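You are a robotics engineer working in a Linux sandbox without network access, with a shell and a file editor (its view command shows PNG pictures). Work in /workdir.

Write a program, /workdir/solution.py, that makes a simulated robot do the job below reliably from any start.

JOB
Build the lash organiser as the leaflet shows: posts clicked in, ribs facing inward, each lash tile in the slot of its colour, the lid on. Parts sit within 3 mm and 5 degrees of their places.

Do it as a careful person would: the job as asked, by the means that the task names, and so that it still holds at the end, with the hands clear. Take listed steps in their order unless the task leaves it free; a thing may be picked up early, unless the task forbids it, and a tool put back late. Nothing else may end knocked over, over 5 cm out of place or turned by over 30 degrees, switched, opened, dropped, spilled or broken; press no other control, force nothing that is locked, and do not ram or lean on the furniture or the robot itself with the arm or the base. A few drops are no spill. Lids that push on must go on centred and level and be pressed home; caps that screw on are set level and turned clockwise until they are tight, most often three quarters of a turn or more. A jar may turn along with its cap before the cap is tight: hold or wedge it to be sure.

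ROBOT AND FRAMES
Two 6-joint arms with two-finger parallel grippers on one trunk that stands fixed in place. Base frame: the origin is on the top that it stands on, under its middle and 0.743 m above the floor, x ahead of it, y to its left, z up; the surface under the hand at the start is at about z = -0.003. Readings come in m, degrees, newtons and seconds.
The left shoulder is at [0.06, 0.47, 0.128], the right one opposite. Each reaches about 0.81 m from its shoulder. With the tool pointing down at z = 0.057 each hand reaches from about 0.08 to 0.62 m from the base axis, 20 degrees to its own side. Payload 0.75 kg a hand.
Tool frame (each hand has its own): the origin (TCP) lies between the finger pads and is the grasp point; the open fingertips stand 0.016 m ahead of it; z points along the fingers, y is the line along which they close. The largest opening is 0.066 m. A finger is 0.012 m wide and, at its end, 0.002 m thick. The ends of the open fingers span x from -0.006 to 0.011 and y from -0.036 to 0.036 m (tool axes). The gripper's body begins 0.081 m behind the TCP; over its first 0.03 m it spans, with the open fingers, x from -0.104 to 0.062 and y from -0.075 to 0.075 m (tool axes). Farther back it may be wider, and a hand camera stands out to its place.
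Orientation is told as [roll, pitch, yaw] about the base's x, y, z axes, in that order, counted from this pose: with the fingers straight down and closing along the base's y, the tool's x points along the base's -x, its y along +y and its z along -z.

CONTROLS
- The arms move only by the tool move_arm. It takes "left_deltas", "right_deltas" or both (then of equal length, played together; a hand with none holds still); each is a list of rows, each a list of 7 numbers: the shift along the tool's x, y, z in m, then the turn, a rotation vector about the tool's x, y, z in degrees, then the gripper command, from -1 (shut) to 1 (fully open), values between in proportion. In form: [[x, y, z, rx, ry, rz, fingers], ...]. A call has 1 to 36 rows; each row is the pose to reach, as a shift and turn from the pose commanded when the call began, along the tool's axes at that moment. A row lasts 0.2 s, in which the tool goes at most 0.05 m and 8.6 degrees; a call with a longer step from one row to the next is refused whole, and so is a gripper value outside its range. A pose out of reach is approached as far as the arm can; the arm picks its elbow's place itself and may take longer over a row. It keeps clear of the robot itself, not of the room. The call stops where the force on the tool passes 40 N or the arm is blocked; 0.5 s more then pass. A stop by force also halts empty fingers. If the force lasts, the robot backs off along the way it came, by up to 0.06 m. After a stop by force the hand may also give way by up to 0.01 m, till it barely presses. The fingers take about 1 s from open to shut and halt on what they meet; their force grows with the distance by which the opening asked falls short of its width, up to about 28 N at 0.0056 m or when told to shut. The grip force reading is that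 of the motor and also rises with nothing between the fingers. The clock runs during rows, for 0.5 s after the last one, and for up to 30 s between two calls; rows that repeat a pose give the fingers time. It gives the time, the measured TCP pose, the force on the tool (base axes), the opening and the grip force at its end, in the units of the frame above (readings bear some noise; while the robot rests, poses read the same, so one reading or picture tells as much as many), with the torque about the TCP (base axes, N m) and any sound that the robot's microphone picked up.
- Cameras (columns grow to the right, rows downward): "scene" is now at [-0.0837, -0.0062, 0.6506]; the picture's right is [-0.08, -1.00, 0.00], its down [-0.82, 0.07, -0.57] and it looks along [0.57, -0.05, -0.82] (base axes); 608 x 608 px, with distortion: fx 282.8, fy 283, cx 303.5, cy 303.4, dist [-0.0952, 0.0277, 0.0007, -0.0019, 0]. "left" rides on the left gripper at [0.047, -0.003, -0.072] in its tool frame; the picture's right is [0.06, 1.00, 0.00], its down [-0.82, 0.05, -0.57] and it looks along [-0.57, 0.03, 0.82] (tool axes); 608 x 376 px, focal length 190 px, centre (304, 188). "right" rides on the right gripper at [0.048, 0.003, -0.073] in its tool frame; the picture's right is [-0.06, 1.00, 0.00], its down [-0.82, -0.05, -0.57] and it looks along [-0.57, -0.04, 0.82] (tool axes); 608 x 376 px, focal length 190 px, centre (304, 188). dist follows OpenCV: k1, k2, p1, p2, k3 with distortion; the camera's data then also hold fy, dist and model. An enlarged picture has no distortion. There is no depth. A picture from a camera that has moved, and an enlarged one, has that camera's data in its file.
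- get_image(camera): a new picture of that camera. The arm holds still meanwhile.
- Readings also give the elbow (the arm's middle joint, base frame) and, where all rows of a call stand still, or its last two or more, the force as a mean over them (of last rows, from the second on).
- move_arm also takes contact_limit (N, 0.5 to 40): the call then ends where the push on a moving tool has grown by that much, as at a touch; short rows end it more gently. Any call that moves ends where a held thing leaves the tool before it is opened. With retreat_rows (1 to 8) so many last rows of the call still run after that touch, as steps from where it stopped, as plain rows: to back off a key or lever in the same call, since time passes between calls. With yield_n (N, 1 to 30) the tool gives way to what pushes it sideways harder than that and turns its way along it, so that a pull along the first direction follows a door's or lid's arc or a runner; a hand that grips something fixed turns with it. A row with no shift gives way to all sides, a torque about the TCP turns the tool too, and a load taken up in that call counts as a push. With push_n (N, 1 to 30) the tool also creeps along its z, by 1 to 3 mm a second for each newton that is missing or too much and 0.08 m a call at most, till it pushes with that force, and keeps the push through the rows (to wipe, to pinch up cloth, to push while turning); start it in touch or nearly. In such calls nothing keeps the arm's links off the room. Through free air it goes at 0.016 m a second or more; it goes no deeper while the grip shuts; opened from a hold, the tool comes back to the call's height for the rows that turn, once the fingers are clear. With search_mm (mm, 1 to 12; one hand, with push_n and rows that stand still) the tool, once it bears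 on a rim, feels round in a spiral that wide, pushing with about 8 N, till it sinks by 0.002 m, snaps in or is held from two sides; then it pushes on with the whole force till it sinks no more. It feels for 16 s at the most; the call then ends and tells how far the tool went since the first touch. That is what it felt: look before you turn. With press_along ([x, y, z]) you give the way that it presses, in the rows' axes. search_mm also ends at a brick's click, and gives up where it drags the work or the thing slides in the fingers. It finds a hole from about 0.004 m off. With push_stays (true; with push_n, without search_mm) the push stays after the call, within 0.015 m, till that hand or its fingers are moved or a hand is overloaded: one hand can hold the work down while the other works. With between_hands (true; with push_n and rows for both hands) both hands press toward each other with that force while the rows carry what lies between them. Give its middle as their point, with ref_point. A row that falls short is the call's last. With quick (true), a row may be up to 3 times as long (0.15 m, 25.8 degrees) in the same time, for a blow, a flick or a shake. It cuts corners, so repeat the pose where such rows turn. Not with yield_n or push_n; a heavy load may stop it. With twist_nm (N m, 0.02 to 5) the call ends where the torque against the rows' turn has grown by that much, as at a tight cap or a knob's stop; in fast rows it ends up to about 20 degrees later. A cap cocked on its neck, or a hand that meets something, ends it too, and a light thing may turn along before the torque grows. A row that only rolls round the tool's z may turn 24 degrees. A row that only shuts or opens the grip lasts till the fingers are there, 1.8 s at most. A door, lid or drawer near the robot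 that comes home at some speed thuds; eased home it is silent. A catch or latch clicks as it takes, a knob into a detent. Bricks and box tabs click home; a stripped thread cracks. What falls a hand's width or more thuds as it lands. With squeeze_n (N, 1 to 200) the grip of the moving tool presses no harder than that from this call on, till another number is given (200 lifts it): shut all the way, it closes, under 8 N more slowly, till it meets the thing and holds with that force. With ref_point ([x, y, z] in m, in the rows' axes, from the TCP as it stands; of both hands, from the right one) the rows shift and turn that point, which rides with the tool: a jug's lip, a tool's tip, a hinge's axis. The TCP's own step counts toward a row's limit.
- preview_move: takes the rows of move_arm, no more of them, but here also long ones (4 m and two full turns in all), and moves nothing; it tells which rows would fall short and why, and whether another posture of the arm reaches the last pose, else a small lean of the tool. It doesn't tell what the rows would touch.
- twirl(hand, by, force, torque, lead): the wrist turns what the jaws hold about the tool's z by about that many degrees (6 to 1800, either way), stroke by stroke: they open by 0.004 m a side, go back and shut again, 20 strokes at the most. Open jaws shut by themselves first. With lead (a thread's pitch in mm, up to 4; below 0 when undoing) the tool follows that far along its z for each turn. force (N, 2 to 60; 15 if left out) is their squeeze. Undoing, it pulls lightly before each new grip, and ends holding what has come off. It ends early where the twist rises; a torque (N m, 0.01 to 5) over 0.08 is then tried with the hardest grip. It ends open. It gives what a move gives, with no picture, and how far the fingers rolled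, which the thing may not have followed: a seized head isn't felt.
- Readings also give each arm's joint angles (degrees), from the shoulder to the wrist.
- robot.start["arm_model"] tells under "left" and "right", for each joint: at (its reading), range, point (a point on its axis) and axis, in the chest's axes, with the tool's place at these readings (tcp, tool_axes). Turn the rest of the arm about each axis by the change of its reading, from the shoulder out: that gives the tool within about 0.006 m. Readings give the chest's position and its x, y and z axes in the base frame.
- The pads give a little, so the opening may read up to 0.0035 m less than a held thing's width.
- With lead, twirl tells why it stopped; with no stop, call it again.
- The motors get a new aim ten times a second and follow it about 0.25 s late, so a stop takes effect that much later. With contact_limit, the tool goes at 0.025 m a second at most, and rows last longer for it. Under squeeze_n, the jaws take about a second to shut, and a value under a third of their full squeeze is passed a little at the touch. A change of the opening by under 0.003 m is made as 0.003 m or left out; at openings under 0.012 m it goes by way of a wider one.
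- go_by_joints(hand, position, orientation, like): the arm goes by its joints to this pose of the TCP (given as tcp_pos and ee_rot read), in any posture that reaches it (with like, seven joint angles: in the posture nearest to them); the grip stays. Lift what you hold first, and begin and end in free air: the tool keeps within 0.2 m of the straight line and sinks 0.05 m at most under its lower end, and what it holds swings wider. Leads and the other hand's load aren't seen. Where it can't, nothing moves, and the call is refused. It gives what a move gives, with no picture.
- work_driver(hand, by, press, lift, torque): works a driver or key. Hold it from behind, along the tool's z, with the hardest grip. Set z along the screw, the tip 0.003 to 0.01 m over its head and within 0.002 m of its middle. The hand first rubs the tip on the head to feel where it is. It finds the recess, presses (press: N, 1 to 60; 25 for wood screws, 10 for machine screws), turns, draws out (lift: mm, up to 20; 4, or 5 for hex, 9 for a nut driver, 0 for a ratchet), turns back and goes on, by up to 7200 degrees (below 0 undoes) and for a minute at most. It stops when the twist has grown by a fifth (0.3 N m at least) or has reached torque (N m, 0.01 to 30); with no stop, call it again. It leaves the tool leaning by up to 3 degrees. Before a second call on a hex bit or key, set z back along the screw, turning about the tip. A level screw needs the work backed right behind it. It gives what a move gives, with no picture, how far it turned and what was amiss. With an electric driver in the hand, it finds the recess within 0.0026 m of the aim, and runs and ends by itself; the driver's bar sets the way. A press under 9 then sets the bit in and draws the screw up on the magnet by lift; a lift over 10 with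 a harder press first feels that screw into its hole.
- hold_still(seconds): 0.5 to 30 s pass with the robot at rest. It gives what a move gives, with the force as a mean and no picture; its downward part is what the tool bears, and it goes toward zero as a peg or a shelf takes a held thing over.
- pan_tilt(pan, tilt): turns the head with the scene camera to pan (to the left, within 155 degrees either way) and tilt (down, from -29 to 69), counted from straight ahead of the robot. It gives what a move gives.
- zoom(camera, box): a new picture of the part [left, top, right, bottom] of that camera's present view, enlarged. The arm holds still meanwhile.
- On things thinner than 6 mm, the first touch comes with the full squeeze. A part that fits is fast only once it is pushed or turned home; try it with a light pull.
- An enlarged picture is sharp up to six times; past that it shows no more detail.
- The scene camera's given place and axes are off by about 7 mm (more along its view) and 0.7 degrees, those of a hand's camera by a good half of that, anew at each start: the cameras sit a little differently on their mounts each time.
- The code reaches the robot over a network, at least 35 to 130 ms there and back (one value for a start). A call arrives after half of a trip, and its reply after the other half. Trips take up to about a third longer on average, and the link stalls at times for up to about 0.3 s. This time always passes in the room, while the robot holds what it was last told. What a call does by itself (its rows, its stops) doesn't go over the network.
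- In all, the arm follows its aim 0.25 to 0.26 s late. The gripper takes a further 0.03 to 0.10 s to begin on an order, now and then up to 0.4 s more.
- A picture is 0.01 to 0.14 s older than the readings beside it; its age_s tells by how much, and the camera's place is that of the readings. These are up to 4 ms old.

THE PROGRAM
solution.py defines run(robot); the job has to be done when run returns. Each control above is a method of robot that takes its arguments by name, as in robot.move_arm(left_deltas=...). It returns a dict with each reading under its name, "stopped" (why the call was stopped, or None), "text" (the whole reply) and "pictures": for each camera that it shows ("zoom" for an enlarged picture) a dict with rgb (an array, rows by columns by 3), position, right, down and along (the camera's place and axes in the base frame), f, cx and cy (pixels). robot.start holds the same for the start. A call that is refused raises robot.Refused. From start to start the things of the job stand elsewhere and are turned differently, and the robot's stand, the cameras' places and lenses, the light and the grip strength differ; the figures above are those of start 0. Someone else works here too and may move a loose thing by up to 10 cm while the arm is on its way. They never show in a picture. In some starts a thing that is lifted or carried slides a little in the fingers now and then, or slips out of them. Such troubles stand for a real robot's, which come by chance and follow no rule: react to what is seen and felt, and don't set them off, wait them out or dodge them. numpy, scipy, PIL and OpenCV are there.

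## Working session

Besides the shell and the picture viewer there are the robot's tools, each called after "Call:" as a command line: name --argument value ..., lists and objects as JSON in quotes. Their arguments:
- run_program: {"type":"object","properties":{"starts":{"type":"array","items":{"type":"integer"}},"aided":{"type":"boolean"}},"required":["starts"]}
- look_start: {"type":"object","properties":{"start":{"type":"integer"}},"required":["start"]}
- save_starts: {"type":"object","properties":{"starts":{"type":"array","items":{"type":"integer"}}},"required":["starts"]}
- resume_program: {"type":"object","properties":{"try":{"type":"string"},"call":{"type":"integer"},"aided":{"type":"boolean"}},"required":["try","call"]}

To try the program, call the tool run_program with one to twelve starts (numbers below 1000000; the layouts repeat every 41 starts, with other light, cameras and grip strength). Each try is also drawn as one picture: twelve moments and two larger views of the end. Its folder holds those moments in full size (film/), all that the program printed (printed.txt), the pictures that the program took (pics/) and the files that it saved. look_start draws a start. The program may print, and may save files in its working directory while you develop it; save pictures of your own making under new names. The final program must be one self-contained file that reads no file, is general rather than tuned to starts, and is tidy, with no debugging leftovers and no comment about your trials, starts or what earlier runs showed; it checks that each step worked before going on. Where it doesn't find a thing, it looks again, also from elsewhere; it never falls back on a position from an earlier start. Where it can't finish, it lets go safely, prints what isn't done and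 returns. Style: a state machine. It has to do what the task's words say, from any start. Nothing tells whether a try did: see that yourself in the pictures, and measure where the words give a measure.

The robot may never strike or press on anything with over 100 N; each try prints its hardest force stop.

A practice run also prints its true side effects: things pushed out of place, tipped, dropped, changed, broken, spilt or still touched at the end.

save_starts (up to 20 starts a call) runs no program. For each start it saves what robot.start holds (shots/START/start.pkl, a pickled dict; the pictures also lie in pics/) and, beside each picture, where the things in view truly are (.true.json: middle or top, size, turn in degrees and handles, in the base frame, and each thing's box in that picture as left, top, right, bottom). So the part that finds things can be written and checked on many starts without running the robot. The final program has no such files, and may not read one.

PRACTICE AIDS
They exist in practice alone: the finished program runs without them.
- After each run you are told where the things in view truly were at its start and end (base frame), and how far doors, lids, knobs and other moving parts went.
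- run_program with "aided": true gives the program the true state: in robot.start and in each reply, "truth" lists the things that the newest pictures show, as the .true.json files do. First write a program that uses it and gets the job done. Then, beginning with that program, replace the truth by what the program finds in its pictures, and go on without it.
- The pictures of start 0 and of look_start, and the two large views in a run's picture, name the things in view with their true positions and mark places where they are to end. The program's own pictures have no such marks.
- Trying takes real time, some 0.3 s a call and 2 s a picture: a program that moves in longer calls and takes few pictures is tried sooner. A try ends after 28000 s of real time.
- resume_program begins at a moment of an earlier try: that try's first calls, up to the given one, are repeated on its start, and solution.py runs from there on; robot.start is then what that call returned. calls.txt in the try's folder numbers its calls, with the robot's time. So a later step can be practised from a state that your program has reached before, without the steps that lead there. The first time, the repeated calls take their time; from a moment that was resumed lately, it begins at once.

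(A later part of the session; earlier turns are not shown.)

```bash
cd /workdir && wc -l src/* && cat build.py && cat exp/wrap.py && cat src/00_head.py src/10_shapes.py
```

```text
  105 src/00_head.py
  206 src/10_shapes.py
  265 src/20_vision.py
  262 src/30_arm.py
  112 src/40_parts.py
  177 src/50_bench.py
  162 src/60_plans.py
  334 src/70_job.py
 1623 total
import sys,glob,pickle
# build.py [final] key=value ... N:key=value (for layout N only)
s=''.join(open(f).read() for f in sorted(glob.glob('/workdir/src/*.py')))
if 'final' not in sys.argv:
    opt={}; per={}
    for a in sys.argv[1:]:
        k,v=a.split('=',1); v=int(v) if v.isdigit() else v
        if ':' in k: per.setdefault(k.split(':')[0],{})[k.split(':')[1]]=v
        else: opt[k]=v
    st=lambda n:pickle.load(open(f'/workdir/shots/{n}/start.pkl','rb'))
    opt['per']=[(list(st(n)['left_tcp_pos'])+list(st(n)['right_tcp_pos']),o) for n,o in per.items()]
    s+=f'\nOPT={opt!r}\n'+open('/workdir/exp/wrap.py').read()
open('/workdir/solution.py','w').write(s); compile(s,'solution.py','exec'); print(len(s.split('\n')),'lines')


# ================================================================ DEV WRAPPER
import pickle, time, os, sys, traceback, io
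np.set_printoptions(precision=2,suppress=True,linewidth=200)
DEV=dict(n=0,log=[],fits=[],t0=time.time(),truth=None,out=None)
def P(*a):
    if DEV['out'] is None: DEV['out']=open('dev.txt','w')
    print(f"[{DEV['n']}]",*a,file=DEV['out'],flush=True)
def md(v): return np.r_[v[:3]/MM,v[3:]/DEG]
class LogRobot:
    def __init__(s,r): s.r=r; s.start=r.start; s.Refused=r.Refused
    def __getattr__(s,n):
        def f(**k):
            try: r=getattr(s.r,n)(**k)
            except s.r.Refused as e: P('REFUSED',n,e); raise
            DEV['n']+=1
            q={a:b for a,b in r.items() if a!='pictures'}; q['pictures']={c:{a:b for a,b in p.items() if a!='rgb'} for c,p in r.get('pictures',{}).items()}
            DEV['log'].append((n,k,q))
            if r.get('stopped'): P('STOPPED',r['stopped'])
            for l in r['text'].split('\n'):
                if any(w in l for w in ('sound','click','thud','heard','microph')): P('SOUND',l)
            return r
        return f
def overlay(fit,k):
    e=fit.edges[k]; im=np.clip(e.view.colour*160,0,255).astype(np.uint8)[...,::-1].copy()
    o=sum(len(x.pixels) for x in fit.edges[:k])
    for b in set(e.owner):
        B=e.bodies[b]; m=np.flatnonzero(e.owner==b)
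        for p,ok in zip(e.view.project(apply(B.world,B.shape.points[e.index[m]])),fit.borne_out[o+m]):
            cv2.circle(im,tuple(np.rint(np.clip(p,-999,9999)*8).astype(int)),6,(0,255,0) if ok else (255,0,255),-1,cv2.LINE_AA,3)
    return im
def savefit(fit,tag):
    ims=[overlay(fit,k) for k in range(len(fit.edges))]; H=max(i.shape[0] for i in ims)
    small=[i for i in ims if i.shape[0]<400]
    if len(small)==2 and len(ims)==3: ims=[cv2.resize(np.vstack(small),(492,608),interpolation=cv2.INTER_AREA)]+[i for i in ims if i.shape[0]>400]
    cv2.imwrite(f"fit_{DEV['n']:04d}_{tag}.jpg",np.hstack([np.pad(i,((0,H-i.shape[0]),(0,0),(0,0))) for i in ims]),[1,85])
    cnt={}
    for e in fit.edges:
        for b in e.owner: cnt[e.bodies[b]]=cnt.get(e.bodies[b],0)+1
    job=DEV.get('job'); key=[b for b in cnt if b is job.part or b is job.bench.foot or (cnt[b]>40 and fit.support(b)<0.45)]
    P('  fit',tag,'sup %.2f sur %.1f n %d'%(fit.support(),fit.surprise,len(fit.noise)),' '.join('%s%s:%.2f/%d'%('*'*(b is job.part),b.name,fit.support(b),cnt[b]) for b in key))
_acc,_undo=Fit.accept,Fit.undo
Fit.accept=lambda s:(savefit(s,'ok'),_acc(s))[1]
Fit.undo=lambda s:(savefit(s,'no'),_undo(s))[1]
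def spy(cls,name,after):
    f=getattr(cls,name)
    def g(s,*a,**k):
        n=DEV['n']; r=f(s,*a,**k); after(s,a,r,DEV['n']-n); return r
    g.__name__=name; setattr(cls,name,g)
def held_miss():
    j=DEV['job']
    if j.part is None or j.part.parent is None or j.bench.foot.parent is None: return ''
    if j.arm.held: return md(j.seat.miss(j.part,j.bench.foot))
    return (apply(j.arm.tool.world,PADS)-apply(j.part.world@j.grip.T,PADS))/MM if j.grip is not None else ''
spy(Arm,'poise',lambda s,a,r,n:P('  poise calls',n,'above %.1f'%(r/MM),held_miss()))
spy(Arm,'dip',lambda s,a,r,n:P('  dip',held_miss(),'F',s.force))
spy(Arm,'press',lambda s,a,r,n:P('  press',r,'calls',n,held_miss(),'F',[x[2][s.name+'_force'] for x in DEV['log'][-n-1:] if 'time' in x[2]]))
spy(Arm,'grip',lambda s,a,r,n:a[0]==0 and P('  grip %.1f'%(s.opening/MM),held_miss()))
spy(Job,'see_held',lambda s,a,r,n:P('  seen',held_miss(),'inhand',md(untwist(shift(*-PADS)@s.part.T@s.grip.T@shift(*PADS))),'open %.1f'%(s.arm.opening/MM)))
def named():
    d={k:v for k,v in globals().items() if isinstance(v,Shape)}; d.update(TILES); d.update({'F%d'%k:v for k,v in FINGERS.items()}); d.update({'K'+k:v for k,v in KINDS.items()})
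    d.update({'C'+c.__name__:c for c in (Grip,Frame,Part,Seat,Arm,Bench,Belief,Job)}); d['robot']=DEV['robot']; return d
def dump(job,f):
    ids={id(v):k for k,v in named().items()}
    class Pk(pickle.Pickler):
        def persistent_id(s,o):
            if isinstance(o,np.ndarray) and o.dtype==np.uint8: return 'rgb%d'%o.shape[0]
            return ids.get(id(o))
    with open(f,'wb') as h: Pk(h).dump(job)
def load(f):
    d=named()
    class Up(pickle.Unpickler):
        def persistent_load(s,k): return np.zeros((int(k[3:]),608,3),np.uint8) if k.startswith('rgb') else d[k]
    return Up(open(f,'rb')).load()
def gs(g): return f"pads {apply(g.T,PADS)/MM} tilt {np.arctan2(g.T[2,0],-g.T[2,2])/DEG:.0f}"
class Halt(BaseException): pass
def dev_step(s,state):
    b=s.bench; done=sum(x.part is not None for x in b.seats)
    extra=''
    if state.__name__=='choose':
        dump(s,f"state_{DEV['n']:04d}.pkl"); extra=f"done {done} foot {b.foot.world[:3,3]/MM} {yaw_of(b.foot.world)/DEG:.1f} t={time.time()-DEV['t0']:.0f} cpu={time.process_time():.0f}"
        if done>=OPT.get('until',99): P('choose',extra); raise Halt
    if state.__name__=='pick': extra=f"{s.part.name} at {s.part.world[:3,3]/MM} axis {s.part.world[:3,2]} {s.arm.name} {gs(s.grip)} open {s.opening/MM:.0f} q {np.round(s.arm.angles(s.part.world@s.grip.T)/DEG)}"
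    if state.__name__=='carry' and s.handovers: extra='after handover '+gs(s.grip)
    P(state.__name__,extra)
    if state.__name__==OPT.get('halt'): raise Halt
    if DEV['n']>OPT.get('calls',3000): raise Halt
    try: return state()
    except Exception as e: P('SETBACK',repr(e)); raise
Job.step=dev_step
def run(robot):
    r=DEV['robot']=LogRobot(robot); pickle.dump(robot.start,open('start.pkl','wb'))
    OPT.update(min(OPT.get('per',[])+[(None,{})],key=lambda p:0.012 if p[0] is None else norm(np.array(robot.start['left_tcp_pos']+robot.start['right_tcp_pos'])-p[0]))[1])
    try:
        if OPT.get('state') and robot.start['time']>1:
            job=DEV['job']=load(OPT['state']); job.run(job.choose)
        else:
            job=DEV['job']=Job(r)
            if OPT.get('first'): b=job.bench; k=OPT['first']; b.seats.insert(0,b.seats.pop(k)); b.seats[0].T[2,3]+=0.0; job.drags=99
            job.run()
    except Halt: pass
    except Exception: P(traceback.format_exc()); print(traceback.format_exc()[-600:])
    pickle.dump(DEV['log'],open('log.pkl','wb'))
    b=DEV['job'].bench; print('seated',sum(x.part is not None for x in b.seats),'calls',DEV['n'],'real %.0f'%(time.time()-DEV['t0']))
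"""Builds the lash organiser: posts, side panels, end panels, lash tiles, lid.

The arms are soft and their readings are off by millimetres and degrees, so every grip and
every fit is steered by sight: solid models of the parts are fitted to the edges in the
pictures, and each fit also teaches a model of the arm's error.
"""
import functools
import itertools
from dataclasses import dataclass

import cv2
import numpy as np
from scipy import ndimage
from scipy.optimize import linear_sum_assignment
from scipy.spatial import ConvexHull
from scipy.spatial.transform import Rotation

MM = 0.001
DEG = np.pi / 180
UP = np.array([0.0, 0.0, 1.0])


class Setback(Exception):
    """A step did not work out and may be tried again."""


# ---------------------------------------------------------------- poses

DOWNWARD = np.diag([-1.0, 1.0, -1.0, 1.0])


def pose(rotation, position):
    T = np.eye(4)
    T[:3, :3], T[:3, 3] = rotation, position
    return T


def shift(x=0.0, y=0.0, z=0.0):
    return pose(np.eye(3), (x, y, z))


def twist(v):
    """The pose given by a shift and a rotation vector."""
    return pose(cv2.Rodrigues(np.array(v[3:], float))[0], v[:3])


def untwist(T):
    return np.r_[T[:3, 3], Rotation.from_matrix(T[:3, :3]).as_rotvec()]


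def turn(x=0.0, y=0.0, z=0.0):
    return twist((0, 0, 0, x, y, z))


def inverse(T):
    return pose(T[:3, :3].T, -T[:3, :3].T @ T[:3, 3])


def apply(T, points):
    return np.asarray(points, float) @ T[:3, :3].T + T[:3, 3]


def yaw_of(T):
    return np.arctan2(T[1, 0], T[0, 0])


def wrap(angle, period=2 * np.pi):
    return (angle + period / 2) % period - period / 2


def norm(v):
    return np.linalg.norm(v, axis=-1)


def unit(v):
    return v / np.maximum(norm(v), 1e-12)[..., None]


def adjoint(T):
    """Turns a small twist in the frame T into the same twist in T's parent frame."""
    R = T[:3, :3]
    return np.block([[R, np.cross(T[:3, 3], R.T).T], [np.zeros((3, 3)), R]])


def spread(mm, degrees):
    """Covariance of a small twist, from its deviations along and about the three axes."""
    return np.diag(np.r_[np.ones(3) * mm * MM, np.ones(3) * degrees * DEG] ** 2)


def about(point, covariance):
    """The covariance of a twist whose turns are about that point rather than the origin."""
    return adjoint(shift(*point)) @ covariance @ adjoint(shift(*point)).T


def eased(count):
    """Shares of a way, up to 1, in steps that are shorter at both ends."""
    steps = np.minimum(np.minimum(np.arange(1, count + 1), np.arange(count, 0, -1) - 0.4), 3)
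    return np.cumsum(steps) / steps.sum()


def camera_pose(picture):
    u, _, vt = np.linalg.svd(np.c_[picture["right"], picture["down"], picture["along"]])
    return pose(u @ vt, picture["position"])


# ---------------------------------------------------------------- solid models (mm)

COLOURS = ["white", "yellow", "orange", "red", "pink", "purple", "blue", "teal", "green"]

# What each material looks like against the table's grey:
# hue and its half width (degrees), least and most saturation, least and most brightness.
LOOKS = {
    "nothing": (0, 180, -1, 2, -1, 9), "robot": (0, 180, -1, 2, -1, 9),
    "finger": (0, 180, -1, 0.4, -1, 0.6), "tray": (0, 180, -1, 0.4, -1, 0.62),
    "marble": (0, 180, -1, 0.2, 0.5, 9), "glass": (0, 180, -1, 2, -1, 9),
    "gold": (38, 20, 0.42, 2, -1, 9), "panel": (316, 48, 0.06, 0.6, 0.15, 9),
    "white": (0, 180, -1, 0.2, 0.45, 9), "yellow": (52, 12, 0.4, 2, 0.15, 9),
    "orange": (24, 11, 0.4, 2, 0.15, 9), "red": (356, 14, 0.5, 2, 0.12, 9),
    "pink": (330, 20, 0.15, 0.6, 0.2, 9), "purple": (268, 22, 0.3, 2, 0.12, 9),
    "blue": (221, 17, 0.35, 2, 0.12, 9), "teal": (187, 18, 0.35, 2, 0.12, 9),
    "green": (122, 30, 0.3, 2, 0.12, 9),
}
MATERIALS = list(LOOKS)
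NOTHING, ROBOT, FINGER = 0, 1, 2


def box(material, x, y, z):
    return material, list(itertools.product(x, y, z))


def tapered(material, *levels):
    """A convex solid through rectangles (x range, y range, z)."""
    return material, [p for x, y, z in levels for p in itertools.product(x, y, [z])]


def span(half, middle=0.0):
    return middle - half, middle + half


def moved(solids, x=0.0, y=0.0, z=0.0, yaw=0.0):
    return [(material, apply(shift(x, y, z) @ turn(z=yaw), corners)) for material, corners in solids]


def fourfold(solid):
    return [moved([solid], yaw=k * np.pi / 2)[0] for k in range(4)]


class Shape:
    """A union of convex solids, with points strung along their edges."""

    FACES, STEP = 14, 0.7 * MM

    def __init__(self, solids, roughness=0.35):
        self.roughness = roughness * MM
        self.material = np.array([MATERIALS.index(material) for material, _ in solids])
        self.corners = [np.array(corners, float) * MM for _, corners in solids]
        self.bounds = np.array([list(itertools.product(*zip(c.min(0), c.max(0)))) for c in self.corners])
        self.planes = np.tile([0.0, 0.0, 0.0, -1.0], (len(solids), self.FACES, 1))
        ends, sharp, count = [], [], 0
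        for planes, corners, (material, _) in zip(self.planes, self.corners, solids):
            faces = np.unique(np.round(ConvexHull(corners).equations, 7), axis=0)[:self.FACES]
            planes[:len(faces)] = faces
            on = np.abs(corners @ faces[:, :3].T + faces[:, 3]) < 1e-6
            ends += [(count + i, count + j) for i, j in itertools.combinations(range(len(corners)), 2)
                     if (on[i] & on[j]).sum() >= 2]
            sharp += [material not in ("marble", "robot")] * (len(ends) - len(sharp))
            count += len(corners)
        edges = np.vstack(self.corners)[np.array(ends)]
        self.outline = np.vstack([np.linspace(a, b, 2 + int(norm(b - a) / (5 * MM))) for a, b in edges])
        self.centre, self.half = (edges.max((0, 1)) + edges.min((0, 1))) / 2, np.ptp(edges, axis=(0, 1)) / 2
        self.ends = np.array(ends)[sharp]
        a, b = np.vstack(self.corners)[self.ends.T]
        pieces = np.maximum((norm(b - a) / self.STEP).astype(int), 1)
        self.edge = np.repeat(np.arange(len(pieces)), pieces)
        self.share = np.concatenate([[]] + [(np.arange(n) + 0.5) / n for n in pieces])
        self.points = a[self.edge] + self.share[:, None] * (b - a)[self.edge]
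        self.steps = ((b - a) / pieces[:, None])[self.edge]

    def distance(self, points):
        """Rough least distance of the points from the shape, up to 2 cm; negative if one is inside."""
        points = points[np.all(np.abs(points - self.centre) < self.half + 0.02, axis=1)]
        faces = self.planes.reshape(-1, 4)
        heights = (points @ faces[:, :3].T + faces[:, 3]).reshape(len(points), *self.planes.shape[:2])
        return heights.max(2).min(initial=0.02)


def separation(ones, others):
    """Rough distance, up to 2 cm, between two sets of solids (pose and shape)."""
    least = 0.02
    for (A, one), (B, other) in itertools.product(ones, others):
        T = inverse(A) @ B
        if np.all(np.abs(apply(T, other.centre) - one.centre) < one.half + np.abs(T[:3, :3]) @ other.half + 0.02):
            least = min(least, one.distance(apply(T, other.outline)), other.distance(apply(inverse(T), one.outline)))
    return least


def socket(material):
    return fourfold(tapered(material, ((4.5, 8.5), span(8.5), 0), ((4.5, 8.5), span(8.5), 7.5),
                            ((5.45, 8.5), span(8.5), 10)))


def panel(half_length):
    return [box("panel", span(half_length), span(2), (11, 42)), box("panel", span(half_length - 5.5), span(2), (0, 12))]


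def rib(start, end):
    return tapered("panel", ((start, end), (0, 6.5), 0.01), ((start, end), (0, 6.5), 39.5),
                   ((start + 1.45, end - 1.45), (0, 6.5), 42))


def finger(side):
    """The origin is on the pad, level with the tool's."""
    return [tapered("finger", ((-1.7, 8.2), (-0.08 * side, 1.85 * side), 16),
                    ((-26.2, 21.9), (6.84 * side, 31.8 * side), -52)),
            box("robot", (4, 26), (6.5 * side, 27 * side), (-59, -39)),
            box("robot", (-29, 19), (7.5 * side, 31 * side), (-81, -52))]


CORNERS = [(102, 50), (-102, 50), (-102, -50), (102, -50)]
TRAY = [box("tray", span(139), span(126), (-6, 0))] + [
    box("tray", x, y, (-6, 5)) for side in (-1, 1)
    for x, y in ((span(2, 137 * side), span(126)), (span(139), span(2, 124 * side)))]

FOOT = Shape([box("marble", span(122), (-83, 67), (-16, 0))]
             + [solid for corner in CORNERS for solid in moved(socket("gold"), *corner)]
             + [box(colour, span(8.3, 20 * k - 80), (-65.8, -61.2), (-1, 0.1))
                for k, colour in enumerate(COLOURS) if colour != "white"])
POST = Shape(fourfold(tapered("gold", ((2.57, 9), (2.57, 9), 0), ((2.57, 9), (2.57, 9), 55.1),
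                              ((3.9, 8.3), (3.9, 8.3), 58)))
             + [tapered("gold", (span(2.75), span(2.75), -9), (span(4), span(4), -7.3), (span(4), span(4), 58))])
SIDE = Shape(panel(97.4) + [rib(max(x + 3.1, -91), min(x + 16.9, 91)) for x in range(-100, 100, 20)])
END = Shape(panel(45.4))
TILES = {colour + " tile": Shape([box(colour, span(47), span(2.55), (0, 64))]) for colour in COLOURS}
LID = Shape([box("gold", span(18), span(6), (24, 36)), box("robot", span(5), span(5), (5, 24)),
             box("glass", span(115), span(63), (0, 6))], roughness=1)
TILE_TRAY = Shape(TRAY + [box("tray", span(8.5, -81), span(8.5, y), (0, 10)) for y in (-84, -28, 28, 84)]
                  + [box("tray", span(2, x), span(118), (0, 8)) for x in (-3, 99)]
                  + [box("tray", span(5, x), span(118), (0, 12)) for x in (18, 78)], roughness=2)
PANEL_TRAY = Shape(TRAY + [box("tray", span(9, x + 2.5), span(71), (0, 10)) for x in (-23, -67)]
                   + [box("tray", span(6, -107), span(30, y), (0, 10)) for y in (-58, 58)], roughness=2)
GRIPPER = Shape([box("robot", (-30, 30), span(75), (-125, -81)), box("robot", (25, 64), span(24), (-112, -70)),
                 box("robot", (-104, -25), span(26), (-140, -88)), box("robot", span(36), span(38), (-230, -120))])
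FOREARM = Shape([box("robot", span(52), span(52), (-40, 345))])
SURROUNDINGS = Shape([box("robot", (-200, 60), span(55), (-20, 700)), box("robot", (590, 900), span(700), (-20, 300))]
                     + [box("robot", x, span(half, y), (-20, top)) for y in (-470, 470)
                        for x, half, top in (((-140, 165), 105, 12), ((-120, 135), 75, 170))])
FINGERS = {side: Shape(finger(side)) for side in (-1, 1)}


def hand_at(T, opening):
    """The solids of a gripper with its tool at this pose."""
    return [(T, GRIPPER)] + [(T @ shift(y=side * opening / 2), FINGERS[side]) for side in (-1, 1)]


# ---------------------------------------------------------------- frames and what is known of them

class Frame:
    """A pose that hangs on a parent; with a shape it is a body."""

    def __init__(self, T, parent=None, shape=None, name=""):
        self.T, self.parent, self.shape, self.name = T, parent, shape, name

    @property
    def world(self):
        return self.T if self.parent is None else self.parent.world @ self.T

    def hangs_on(self, *frames):
        return self in frames or self.parent is not None and self.parent.hangs_on(*frames)


class Belief:
    """The joint covariance of the frames' errors, each a small twist in its own axes."""

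    def __init__(self, doubts=()):
        self.slots, self.covariance = {}, np.zeros((0, 0))
        for frame, doubt in doubts:
            self.doubt(frame, doubt)

    def doubt(self, frame, covariance, keep=1.0):
        """Adds to the frame's covariance, keeping that share of its error so far."""
        if frame not in self.slots:
            self.slots[frame] = slice(len(self.covariance), len(self.covariance) + 6)
            self.covariance = np.pad(self.covariance, (0, 6))
        slot = self.slots[frame]
        self.covariance[slot] *= keep
        self.covariance[:, slot] *= keep
        self.covariance[slot, slot] += covariance
        return frame

    def place(self, frame, T, parent, covariance):
        """Gives the frame a new pose and forgets the old one."""
        frame.T, frame.parent = T, parent
        self.doubt(frame, covariance, keep=0.0)

    def motion(self, frame):
        """The frame's twist in the base's axes for each error."""
        motion = np.zeros((6, len(self.covariance)))
        while frame is not None:
            if frame in self.slots:
                motion[:, self.slots[frame]] = adjoint(frame.world)
            frame = frame.parent
        return motion

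    def rehang(self, frame, parent):
        """Hangs the frame on another parent where it is."""
        change = np.eye(len(self.covariance))
        change[self.slots[frame]] = adjoint(inverse(frame.world)) @ (self.motion(frame) - self.motion(parent))
        self.covariance = change @ self.covariance @ change.T
        frame.T, frame.parent = inverse(parent.world) @ frame.world, parent
```

```bash
cd /workdir && cat src/20_vision.py
```

```text
# ---------------------------------------------------------------- seeing

def likeness(colour, material):
    """How well colours (relative to the table's) match the materials, from 0 to 1."""
    hsv = cv2.cvtColor(np.float32(colour).reshape(1, -1, 3), cv2.COLOR_RGB2HSV).reshape(np.shape(colour))
    hue, width, s_low, s_high, v_low, v_high = np.moveaxis(np.float32(list(LOOKS.values()))[material], -1, 0)
    h, s, v = np.moveaxis(hsv, -1, 0)
    s = s - 0.025 / (v + 0.03)
    misses = [(np.abs(wrap(h - hue, 360)) - width) / 10, (s_low - s) / (0.3 * np.abs(s_low) + 0.02),
              (s - s_high) / 0.12, (v_low - v) / 0.12, (v - v_high) / 0.15]
    return np.clip(1 - np.max(misses, axis=0), 0, 1)


class View:
    """An undistorted picture and the frame of the camera that took it."""

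    def __init__(self, picture, camera, grey):
        self.colour = picture["rgb"].astype(np.float32) / np.float32(grey)
        self.f, self.centre = picture["f"], np.array([picture["cx"], picture["cy"]]) - 0.5
        self.size = np.array(self.colour.shape[1::-1])
        self.camera, self.masks = camera, {}

    def pixels(self, local):
        return self.f * local[..., :2] / np.maximum(local[..., 2:], 1e-4) + self.centre

    def project(self, points):
        return self.pixels(apply(inverse(self.camera.world), points))

    def rays(self, pixels):
        return np.c_[(np.reshape(pixels, (-1, 2)) - self.centre) / self.f, np.ones(np.size(pixels) // 2)]

    def on_level(self, pixels, z):
        """Where the pixels' rays meet the level z."""
        T = self.camera.world
        rays = self.rays(pixels) @ T[:3, :3].T
        return T[:3, 3] + rays * ((z - T[2, 3]) / np.minimum(rays[:, 2], -1e-3))[:, None]

    def inside(self, pixels, margin=0):
        return np.all((pixels >= margin) & (pixels <= self.size - 1 - margin), axis=-1)

    def sample(self, pixels, image=None):
        """Values of the picture at a grid of pixels."""
        return cv2.remap(self.colour if image is None else image, np.float32(pixels), None,
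                         cv2.INTER_LINEAR, borderMode=cv2.BORDER_REPLICATE)

    def mask(self, material):
        if material not in self.masks:
            self.masks[material] = likeness(cv2.GaussianBlur(self.colour, (0, 0), 0.7), MATERIALS.index(material))
        return self.masks[material]

    def silhouette(self, bodies):
        """A picture that is 1 where the bodies' coloured solids are."""
        image = np.zeros(self.colour.shape[:2], np.float32)
        for body in bodies:
            for material, corners in zip(body.shape.material, body.shape.corners):
                if material >= MATERIALS.index("gold"):
                    outline = np.int32(np.clip(self.project(apply(body.world, corners)), -9999, 9999))
                    cv2.fillConvexPoly(image, cv2.convexHull(outline), 1.0)
        return cv2.dilate(image, np.ones((3, 3)))

    def cast(self, pixels, bodies):
        """For each pixel the depth, body, material and face normal that the models predict."""
        rays = self.rays(pixels)
        depth, normal = np.full(len(rays), 9.0), np.zeros((len(rays), 3))
        owner, material = np.full(len(rays), -1), np.zeros(len(rays), int)
        to_camera = inverse(self.camera.world)
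        for number, body in enumerate(bodies):
            T, shape = to_camera @ body.world, body.shape
            bounds = apply(T, shape.bounds)
            outline = self.pixels(bounds)
            low, high = outline.min(1), outline.max(1)
            solids = np.flatnonzero((bounds[..., 2].max(1) > 0) & np.all((high > 0) & (low < self.size), axis=1)
                                    & (shape.material != MATERIALS.index("glass")))
            u, v = pixels[:, :1], pixels[:, 1:]
            ray, solid = np.nonzero((u >= low[solids, 0]) & (u <= high[solids, 0])
                                    & (v >= low[solids, 1]) & (v <= high[solids, 1]))
            if not len(ray):
                continue
            solid = solids[solid]
            normals = shape.planes[..., :3] @ T[:3, :3].T
            heights = normals @ T[:3, 3] - shape.planes[..., 3]
            slope = np.einsum("nkj,nj->nk", normals[solid], rays[ray]) + 1e-12
            reach = heights[solid] / slope
            entries = np.where(slope < 0, reach, -np.inf)
            face, entry = entries.argmax(1), entries.max(1)
            hits = np.flatnonzero((entry > 0.005) & (entry < np.where(slope > 0, reach, np.inf).min(1))
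                                  & (entry < depth[ray]))
            hits = hits[np.argsort(-entry[hits])]
            depth[ray[hits]], owner[ray[hits]] = entry[hits], number
            material[ray[hits]] = shape.material[solid[hits]]
            normal[ray[hits]] = normals[solid[hits], face[hits]]
        return depth, owner, material, normal


class Edges:
    """Points on the visible model edges in one view, and the picture's edges beside them."""

    def __init__(self, view, bodies, tracked, spacing):
        self.view, self.bodies = view, bodies
        to_camera = inverse(view.camera.world)
        found = []
        for number, body in enumerate(bodies):
            if body not in tracked:
                continue
            T = to_camera @ body.world
            local = apply(T, body.shape.points)
            index = np.flatnonzero((local[:, 2] > 0.02) & view.inside(view.pixels(local), 5))
            local = local[index]
            along = view.pixels(local + body.shape.steps[index] @ T[:3, :3].T) - view.pixels(local)
            kept = np.flatnonzero(np.diff(np.cumsum(np.r_[0, norm(along)]) // spacing))
            found.append(np.c_[local[kept], unit(along[kept]), np.full(len(kept), number), index[kept]])
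        found = np.vstack(found)
        pixels, across = view.pixels(found[:, :3]), found[:, 4:2:-1] * [1, -1]
        offsets = np.array([-2.5, -0.1, 0.1, 2.5])
        probes = (pixels + offsets[:, None, None] * across).reshape(-1, 2)
        depth, owner, material, normal = (a.reshape(4, len(found), *a.shape[1:]) for a in view.cast(probes, bodies))
        gap = (depth[1:3] - found[:, 2]) / (found[:, 2] / view.f + 0.05 * MM)
        own = (np.abs(gap) < 1.5) & (owner[1:3] == found[:, 5])
        alike = np.sum(normal[:-1] * normal[1:], axis=2)
        outline = material[1] != material[2]
        crease = ((alike[1] < 0.5) | (np.abs(depth[1] - depth[2]) > 8 * MM)) & (alike[0] > 0.98) & (alike[2] > 0.98)
        hidden = (material == ROBOT).any(0) | ((material[1:3] == FINGER) & ~own).any(0)
        kept = (own.any(0) & (gap.min(0) > -1.5) & (outline | crease) & ~hidden
                & (material[0] == material[1]) & (material[2] == material[3]))
        flip = ~own[0] | (own[1] & (material[2] > material[1]))
        self.local, self.pixels = found[kept, :3], pixels[kept]
        self.across = np.where(flip[:, None], -across, across)[kept]
        self.owner, self.index = found[kept, 5].astype(int), found[kept, 6].astype(int)
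        self.inner = np.where(flip, material[2], material[1])[kept]
        self.outer = np.where(flip, material[1], material[2])[kept]

    def slopes(self, belief):
        """How far each point moves across its edge (pixels) for each error."""
        camera = self.view.camera
        push = np.c_[self.across, -np.sum(self.across * self.local[:, :2], 1) / self.local[:, 2]]
        push = (push * self.view.f / self.local[:, 2:]) @ camera.world[:3, :3].T
        push = np.c_[push, np.cross(apply(camera.world, self.local), push)]
        slopes = -push @ belief.motion(camera)
        for number in set(self.owner):
            slopes[self.owner == number] += push[self.owner == number] @ belief.motion(self.bodies[number])
        return slopes

    def noise(self):
        """Deviation of each point (pixels), from the picture's grain and the model's roughness."""
        roughness = np.array([body.shape.roughness for body in self.bodies])[self.owner]
        return np.hypot(1.2, roughness * self.view.f / self.local[:, 2])

    def search(self, reach):
        """For each point and each offset across its edge: the nearest picture edge and its worth."""
        if not len(self.pixels):
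            return np.zeros((2, 0, 2 * reach + 1))
        offsets = np.arange(-reach - 4, reach + 5)
        grid = self.pixels[:, None] + offsets[:, None] * self.across[:, None]
        along = self.across[:, None, ::-1] * [1, -1]
        profile = np.mean([self.view.sample(grid + k * along) for k in (-3, -1.5, 0, 1.5, 3)], axis=0)
        profile = ndimage.gaussian_filter1d(profile, 0.7, axis=1)
        change = (profile[:, 4:-2] - profile[:, 2:-4])
        light = change.mean(2)
        strength = np.sqrt(light ** 2 + 2 * np.sum((change - light[..., None]) ** 2, axis=2))
        before, here, after = strength[:, :-2], strength[:, 1:-1], strength[:, 2:]
        inner, outer = (profile[:, 1:-7] + profile[:, 2:-6]) / 2, (profile[:, 6:-2] + profile[:, 7:-1]) / 2
        is_inner, stays_inner = likeness(inner, self.inner[:, None]), likeness(outer, self.inner[:, None])
        is_outer = likeness(outer, self.outer[:, None]) * (self.outer != NOTHING)[:, None]
        fits = np.where((self.inner == self.outer)[:, None], 0.5 * stays_inner,
                        np.maximum(1 - stays_inner, 0.5 * is_outer))
        contrast = here / (0.025 + 0.04 * profile[:, 4:-4].mean(2))
        worth = contrast ** 2 / (1 + contrast ** 2) * (0.1 + 0.9 * is_inner) * (0.1 + 0.9 * fits)
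        peak = (here > before) & (here >= after) & self.view.inside(grid[:, 4:-4], 2)
        peak &= (worth > 0.12) & (here > 0.35 * ndimage.maximum_filter1d(here, 9, axis=1))
        place = offsets[4:-4] + 0.5 * (after - before) / np.maximum(2 * here - before - after, 1e-6)
        column = np.arange(2 * reach + 1)
        left = np.maximum.accumulate(np.where(peak, column, -999), axis=1)
        right = np.minimum.accumulate(np.where(peak, column, 999)[:, ::-1], axis=1)[:, ::-1]
        nearest = np.clip(np.where(column - left <= right - column, left, right), 0, 2 * reach)
        return np.array([np.take_along_axis(a * peak, nearest, axis=1) for a in (place, worth)])


class Fit:
    """Moves the frames, within their covariance, till the models' edges meet the pictures'."""

    def __init__(self, views, bodies, tracked, belief, starts=60):
        self.belief, self.priors = belief, {frame: frame.T for frame in belief.slots}
        values, vectors = np.linalg.eigh(belief.covariance)
        self.root = (vectors * np.sqrt(np.abs(values)))[:, values > 1e-13]
        state = np.zeros(self.root.shape[1])
        for stage in range(4):
            self.edges = [Edges(view, bodies, tracked, 5 if stage else 9) for view in views]
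            J = np.vstack([edges.slopes(belief) for edges in self.edges]) @ self.root
            self.noise = np.concatenate([edges.noise() for edges in self.edges])
            doubt = np.percentile(norm(J), 90) if len(J) and not stage else 0.0
            reach = int(min(8 + 3 * doubt, 110))
            self.places, self.worths = np.concatenate([edges.search(reach) for edges in self.edges], axis=1)
            ways, guesses = np.eye(len(state)), np.zeros((1, len(state)))
            if doubt > 1.2:
                ways = np.linalg.eigh(J.T @ J)[1][:, -12:]
                guesses = np.random.default_rng(0).normal(size=(starts, ways.shape[1]))
                guesses *= np.linspace(0, 1.5, starts)[:, None] ** 0.5
            widths = np.geomspace(3 / stage, 0.9, 6) if stage else np.geomspace(max(0.7 * doubt, 3), 1.3, 14)
            step = ways @ self.settle(J @ ways, state @ ways, guesses, widths)
            state = state + step
            errors = self.root @ state
            for frame, slot in belief.slots.items():
                frame.T = self.priors[frame] @ twist(errors[slot])
            if stage and np.abs(J @ step).max(initial=0) < 1.5:
                break
        self.surprise = norm(state)

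    def settle(self, J, state, guesses, widths):
        """Runs robust least squares from every guess and returns the step that ends best."""
        reach, rows = self.places.shape[1] // 2, np.arange(len(J))
        for width in widths:
            offset = guesses @ J.T
            column = np.clip(np.rint(offset).astype(int) + reach, 0, 2 * reach)
            miss, worth = self.places[rows, column] - offset, self.worths[rows, column]
            agreement = worth * np.exp(-0.5 * (miss / np.maximum(width, 0.6 * self.noise)) ** 2)
            weight = agreement / np.maximum(self.noise, 1.5 * width) ** 2
            hessian = (weight[:, None] * J.T) @ J + np.eye(len(state))
            guesses = guesses + np.linalg.solve(hessian, ((weight * miss) @ J - state - guesses)[..., None])[..., 0]
        scores = agreement.sum(1) - np.sum((state + guesses) ** 2, axis=1)
        best = scores.argmax()
        self.score, self.hessian = scores[best], hessian[best]
        self.borne_out = (agreement[best] > 0.05) & (np.abs(miss[best]) < 1.1 * self.noise)
        return guesses[best]

    def support(self, *bodies):
        """The share of the bodies' visible edges that the pictures bear out."""
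        weight = np.concatenate([np.array([not bodies or body in bodies for body in edges.bodies])[edges.owner]
                                 * np.where(edges.inner == edges.outer, 0.2, 1) for edges in self.edges])
        return weight @ self.borne_out / (weight.sum() + 4)

    def accept(self):
        self.belief.covariance = self.root @ np.linalg.solve(self.hessian, self.root.T)

    def undo(self):
        for frame, prior in self.priors.items():
            frame.T = prior


def likely_places(view, marks, region, level, known=(), count=4):
    """The level poses in the region at which the marks (material, weight, x, y, z in mm) match best."""
    cell = 3 * MM
    rim = int(max(np.hypot(x, y) for _, _, x, y, _ in marks) * MM / cell) + 2
    xs, ys = (np.arange(low - rim * cell, high + rim * cell, cell) for low, high in region)
    unexplained = 1 - view.silhouette(known)
    masks = {material: cv2.GaussianBlur(view.mask(material) * unexplained, (0, 0), 1.5)
             for material in {mark[0] for mark in marks}}
    plans = {}
    for material, z in {(mark[0], mark[4]) for mark in marks}:
        pixels = view.project(np.stack(np.broadcast_arrays(xs[:, None], ys, level + z * MM), axis=2))
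        plans[material, z] = view.sample(pixels, masks[material]) * view.inside(pixels)
    yaws = np.arange(0, 360, 4) * DEG
    scores = np.zeros((len(yaws), len(xs) - 2 * rim, len(ys) - 2 * rim), np.float32)
    for score, yaw in zip(scores, yaws):
        cells = rim + np.rint(apply(turn(z=yaw), [mark[2:] for mark in marks]) * MM / cell).astype(int)
        for (material, weight, _, _, z), (i, j, _) in zip(marks, cells):
            score += weight * plans[material, z][i:i + score.shape[0], j:j + score.shape[1]]
    scores /= sum(max(mark[1], 0) for mark in marks)
    places = []
    while len(places) < count and scores.max() > 0.3:
        k, i, j = np.unravel_index(scores.argmax(), scores.shape)
        places.append(shift(xs[i + rim], ys[j + rim], level) @ turn(z=yaws[k]))
        scores[np.abs(wrap(yaws - yaws[k], np.pi)) < 0.7, max(i - 5, 0):i + 6, max(j - 5, 0):j + 6] = 0
    return places
```

```bash
cd /workdir && cat src/30_arm.py
```

```text
# ---------------------------------------------------------------- the arms

class Arm:
    """One arm: its kinematics with their learned errors, and moves that allow for its friction."""

    UPPER, BEND, FORE, HAND = 0.30585, 11.23 * DEG, 0.3, 0.1997
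    REACH, WIDEST = 0.587, 66 * MM
    LIMITS = np.array([[-170, -70, 6, -110, 15, -170], [170, 66, 160, 110, 122, 170]]) * DEG
    FRICTION = np.array([0.28, 0.27, 0.27, 0.1, 0.1, 0.3]) * DEG
    STIFFNESS = np.array([400, 400, 400, 100, 100, 30])
    SHOULDER = np.eye(6)[1]

    def __init__(self, robot, name, belief):
        self.robot, self.name, self.belief = robot, name, belief
        self.side = 1 if name == "left" else -1
        self.shoulder = np.array([0.06, 0.47 * self.side, 0.128])
        frame = self.base = belief.doubt(Frame(shift(*self.shoulder)), spread([5, 5, 1.5], [0.3, 0.3, 0.7]))
        self.links, self.errors = [], []
        for axis, degrees in zip((2, 1, 1, 2, 1, 2), (0.1, 0.2, 0.35, 2.2, 1.6, 1.8)):
            self.links.append(Frame(np.eye(4), frame))
            frame = belief.doubt(Frame(np.eye(4), self.links[-1]), spread(0.25, 0.06 + degrees * np.eye(3)[axis]))
            self.errors.append(frame)
        self.tool = belief.doubt(Frame(np.eye(4), frame, GRIPPER), spread(0.3, 0.1))
        self.fingers = {side: Frame(np.eye(4), self.tool, FINGERS[side]) for side in (-1, 1)}
        self.bodies = [Frame(np.eye(4), self.errors[2], FOREARM), self.tool, *self.fingers.values()]
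        self.q, self.aim, self.asked, self.held = np.zeros(6), None, self.WIDEST, None
        self.read(robot.start)
        self.mount = inverse(self.reading) @ camera_pose(robot.start["pictures"][name])
        self.camera = belief.doubt(Frame(self.mount, self.tool), spread([3, 3, 5], 0.4))

    def link_poses(self, q):
        elbow = shift(self.UPPER * np.sin(self.BEND), 0, self.UPPER * np.cos(self.BEND))
        return [turn(z=q[0]), turn(y=q[1]), elbow @ turn(y=q[2]), shift(z=self.FORE) @ turn(z=q[3]),
                turn(y=q[4]), shift(z=self.HAND) @ turn(z=q[5])]

    def nominal(self, q):
        """The tool's pose as the motors would read it."""
        return functools.reduce(np.matmul, self.link_poses(q), shift(*self.shoulder))

    def actual(self, q):
        """The tool's pose with the errors learned so far."""
        links = [link @ error.T for link, error in zip(self.link_poses(q), self.errors)]
        return functools.reduce(np.matmul, links, self.base.T) @ self.tool.T

    def jacobian(self, q, point):
        frames = list(itertools.accumulate(self.link_poses(q), np.matmul, initial=shift(*self.shoulder)))[1:]
        axes = np.array([T[:3, axis] for T, axis in zip(frames, (2, 1, 1, 2, 1, 2))])
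        return np.c_[np.cross(axes, point - np.array(frames)[:, :3, 3]), axes].T

    def wrist(self, T):
        return T[..., :3, 3] - self.HAND * T[..., :3, 2] - self.shoulder

    def angles(self, T):
        """The joint angles at which the motors read this pose."""
        x, y, z = wrist = self.wrist(T)
        elbow = np.arccos(np.clip((wrist @ wrist - self.UPPER ** 2 - self.FORE ** 2)
                                  / (2 * self.UPPER * self.FORE), -1, 1))
        lean = np.arctan2(np.hypot(x, y), z) - np.arctan2(np.sin(elbow), self.UPPER / self.FORE + np.cos(elbow))
        M = turn(y=-lean - elbow) @ turn(z=-np.arctan2(y, x)) @ T
        return np.array([np.arctan2(y, x), lean - self.BEND, elbow + self.BEND, np.arctan2(M[1, 2], M[0, 2]),
                         np.arccos(np.clip(M[2, 2], -1, 1)), np.arctan2(M[2, 1], -M[2, 0])])

    def strain(self, T):
        """How awkward the pose is for the arm: 0 is easy, infinite is out of reach."""
        q, stretch = self.angles(T), norm(self.wrist(T))
        margin = min((q - self.LIMITS[0]).min(), (self.LIMITS[1] - q).min())
        if stretch > self.REACH - 10 * MM or margin < 6 * DEG or norm(self.wrist(T)[:2]) < 0.13:
            return np.inf
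        return max(0, (stretch - 0.53) / 0.04) ** 2 + max(0, 1 - margin / (25 * DEG)) ** 2 + 0.3 * q[3] ** 2

    def solve(self, T):
        """The joint angles that truly bring the tool to this pose."""
        q = self.angles(T)
        for _ in range(4):
            q = self.angles(self.nominal(q) @ inverse(self.actual(q)) @ T)
        if norm(self.wrist(self.nominal(q))) > self.REACH + 8 * MM or np.any((q < self.LIMITS[0] - 0.05)
                                                                             | (q > self.LIMITS[1] + 0.05)):
            raise Setback(f"out of the {self.name} arm's reach")
        return q

    def sag(self, q):
        """How far gravity pulls the joints past their aim."""
        levers = -self.jacobian(q, self.nominal(q)[:3, 3])[2]
        wrist = levers[1] - norm(self.wrist(self.nominal(q))[:2])
        return DEG * np.array([0, 0.43 + 3.17 * levers[1] - 2.74 * levers[2] + 0.58 * wrist,
                               0.19 + 1.18 * levers[2] - 0.94 * wrist, 1.9 * levers[3], 1.9 * levers[4], 0])

    def note(self, reading):
        """Takes in a reading of the tool's pose."""
        q = self.angles(reading)
        keep = np.exp(-norm(q - self.q) / 0.5)
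        self.tool.T = twist(keep * untwist(self.tool.T))
        self.belief.doubt(self.tool, (1 - keep ** 2) * spread(0.3, 0.1), keep)
        self.q, self.reading = q, reading
        for link, T in zip(self.links, self.link_poses(q)):
            link.T = T

    def read(self, reply):
        turned = Rotation.from_euler("xyz", reply[self.name + "_ee_rot"], degrees=True).as_matrix()
        self.note(pose(turned, reply[self.name + "_tcp_pos"]) @ DOWNWARD)
        self.opening, self.force = reply[self.name + "_opening"], np.array(reply[self.name + "_force"])
        self.clicked = any(sound in reply["text"].partition("heard")[2] for sound in ("snap", "click"))
        for side, finger in self.fingers.items():
            finger.T = shift(y=side * self.opening / 2)

    def anchor(self):
        """Makes the commanded pose known, by asking for one outright."""
        angles = np.round(Rotation.from_matrix((self.reading @ DOWNWARD)[:3, :3]).as_euler("xyz", degrees=True), 1)
        position = np.round(self.reading[:3, 3] + 10 * MM * UP, 3)
        self.read(self.robot.go_by_joints(hand=self.name, position=position.tolist(), orientation=angles.tolist()))
        self.aim = pose(Rotation.from_euler("xyz", angles, degrees=True).as_matrix(), position) @ DOWNWARD
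        self.adrift = False

    def play(self, aims):
        """Commands these joint angles, a row each; False if the arm was stopped."""
        poses, last = [], self.aim
        for T in map(self.nominal, aims):
            step = untwist(inverse(last) @ T)
            count = int(max(norm(step[:3]) / 0.048, norm(step[3:]) / (8.3 * DEG))) + 1
            poses += [last @ twist(step * k / count) for k in range(1, count + 1)]
            last = T
        for first in range(0, len(poses), 36):
            chunk = poses[first:first + 36]
            rows = [[*(untwist(inverse(self.aim) @ T) / [1, 1, 1, DEG, DEG, DEG]).tolist(),
                     float(2 * self.asked / self.WIDEST - 1)] for T in chunk]
            reply = self.robot.move_arm(**{self.name + "_deltas": rows})
            self.read(reply)
            self.aim = chunk[-1]
            if reply["stopped"]:
                self.aim, self.adrift = self.reading, True
                return False
        return True

    def lead(self, path):
        """Aims that take the joints along the path: ahead by their friction, which grows with load."""
        aims, last, heading = [], self.q, np.zeros(6)
        for q in path:
            moves, sag = np.abs(q - last) > 0.06 * DEG, self.sag(q)
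            heading, last = np.where(moves, np.sign(q - last), heading), np.where(moves, q, last)
            aims.append(q - sag + heading * (self.FRICTION + 0.32 * np.abs(sag)))
        return np.array(aims)

    def give(self, q, point, force):
        """How far the joints give when the point (tool axes) exerts that force."""
        return force @ self.jacobian(q, apply(self.nominal(q), point))[:3] / self.STIFFNESS

    def follow(self, path):
        return self.play(self.lead(path))

    def relax(self):
        self.follow([self.q] * 2)

    def pull(self, poses, newtons):
        """Takes the tool through the poses against a drag of that force."""
        path = [self.solve(T) for T in poses]
        ways = unit(np.diff([apply(T, PADS) for T in (self.tool.world, *poses)], axis=0) * [1, 1, 0])
        self.play(self.lead(path) + [self.give(q, PADS, newtons * way) for q, way in zip(path, ways)])
        self.relax()

    def line(self, T, step=6 * MM):
        """Moves the tool straight to the pose."""
        start = self.tool.world
        way = untwist(inverse(start) @ T)
        count = int((norm(way[:3]) + 0.15 * norm(way[3:])) / step) + 2
        return self.follow([self.solve(start @ twist(way * share)) for share in eased(count)])

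    def rise(self, height, way=UP):
        """Lifts the tool in a straight line, as far as the arm reaches."""
        wrist = self.wrist(self.reading)
        room = np.sqrt(max((self.REACH + 4 * MM) ** 2 - norm(np.cross(wrist, way)) ** 2, 0)) - wrist @ way
        return self.line(shift(*way * max(min(height, room), 0)) @ self.tool.world, 8 * MM)

    def raised(self, q):
        """The posture that has the hand well above everything, turned as in q."""
        T = self.nominal(q)
        x, y, z = wrist = self.wrist(T)
        scale = np.clip(np.hypot(x, y), 0.22, 0.44) / np.hypot(x, y)
        lifted = self.angles(shift(*(np.array([x * scale, y * scale, max(z, 0.29)]) - wrist)) @ T)
        lifted[5] = q[5] + wrap(lifted[5] - q[5])
        return np.clip(lifted, *self.LIMITS)

    def travel(self, T):
        """Goes over everything to the pose, from free air to free air."""
        goal = self.solve(T)
        if np.abs(goal - self.q).max() < 2 * DEG:
            return
        if self.adrift:
            self.sweep([self.raised(self.q)])
            self.anchor()
        self.sweep([self.raised(self.q), self.raised(goal), goal])

    def sweep(self, corners):
        corners = np.array([self.q, *corners])
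        rows = np.r_[0, np.cumsum(norm(np.diff(corners, axis=0) / DEG / [4, 3, 4, 7, 7, 7]))]
        places = eased(int(rows[-1]) + 3) * rows[-1]
        if not self.follow(np.transpose([np.interp(places, rows, joint) for joint in corners.T])):
            raise Setback(f"the {self.name} arm was stopped on its way")

    def grip(self, opening):
        """Sets the fingers and waits till they rest."""
        self.asked = min(opening, self.WIDEST)
        for _ in range(3):
            before = self.opening
            self.follow([self.q] * 5)
            if min(abs(self.opening - self.asked), abs(self.opening - before)) < 1 * MM:
                break

    def steer(self, T, point):
        """How wrist and shoulder alone bring the point (tool axes) to where the pose has it.

        Gives the wrist's change, the depth of the shoulder's dip and the tilt that is left.
        """
        tool = self.tool.world
        miss = np.r_[apply(T, point) - apply(tool, point), untwist(T @ inverse(tool))[3:]]
        J = self.jacobian(self.q, apply(self.reading, point))
        change = np.zeros(6)
        change[[1, 3, 4, 5]] = np.linalg.solve(J[[0, 1, 2, 5]][:, [1, 3, 4, 5]], miss[[0, 1, 2, 5]])
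        return change * (1 - self.SHOULDER), -change[1] * J[2, 1], norm((miss - J @ change)[3:5])

    def poise(self, T, point, height, tolerance, radius=0.03):
        """Comes to rest so that dipping the shoulder by about that height brings the tool to the pose.

        Every move lands a little off and the big joints stick, so the last millimetres are made by
        the wrist alone, judged within that radius of the point (tool axes) that has to fit.
        """
        hover = self.solve(T)
        hover[1] += height / self.jacobian(hover, apply(T, point))[2, 1]
        owed = np.zeros(6)
        for attempt in range(30):
            wrist, depth, tilt = self.steer(T, point)
            allowance = 1 + attempt / 10
            miss = self.jacobian(self.q, apply(self.reading, point)) @ wrist * [1, 1, 0, 0, 0, radius]
            if not -2.4 * MM < depth - height < 3 * MM or tilt > 0.8 * DEG * allowance:
                self.line(self.actual(hover))
                owed *= 0
            elif norm(miss) > tolerance * allowance:
                self.play(self.lead([self.q + 0.7 * wrist]) + owed + 0.05 * DEG * (-1) ** attempt * self.SHOULDER)
                owed = np.clip(owed + 0.15 * wrist, -0.3 * DEG, 0.3 * DEG)
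            else:
                return depth
        raise Setback(f"the {self.name} hand does not settle")

    def dip(self, depth, point, wrist=None):
        """Lowers the point (tool axes) by the shoulder alone, after that change of the wrist."""
        change = -depth / self.jacobian(self.q, apply(self.reading, point))[2, 1] * self.SHOULDER
        path = [] if wrist is None else [self.q + wrist * share for share in (0.6, 1, 1)]
        start = path[-1] if path else self.q
        return self.follow(path + [start + change * share for share in eased(int(abs(depth) / (2.5 * MM)) + 2)])

    def press(self, point, most):
        """Pushes straight down at the point (tool axes), harder and harder, till a click or that force."""
        rest, give = self.q - self.sag(self.q), self.give(self.q, point, -UP)
        push, more = 0.0, min(most, 16)
        while more > 1.5 and push < 1.7 * most:
            if not self.play([rest + give * (push + more * share) for share in eased(4)]) or self.clicked:
                break
            push, more = push + more, min(most - self.force[2], 6)
        clicked = self.clicked
        self.relax()
        return clicked or self.clicked
```

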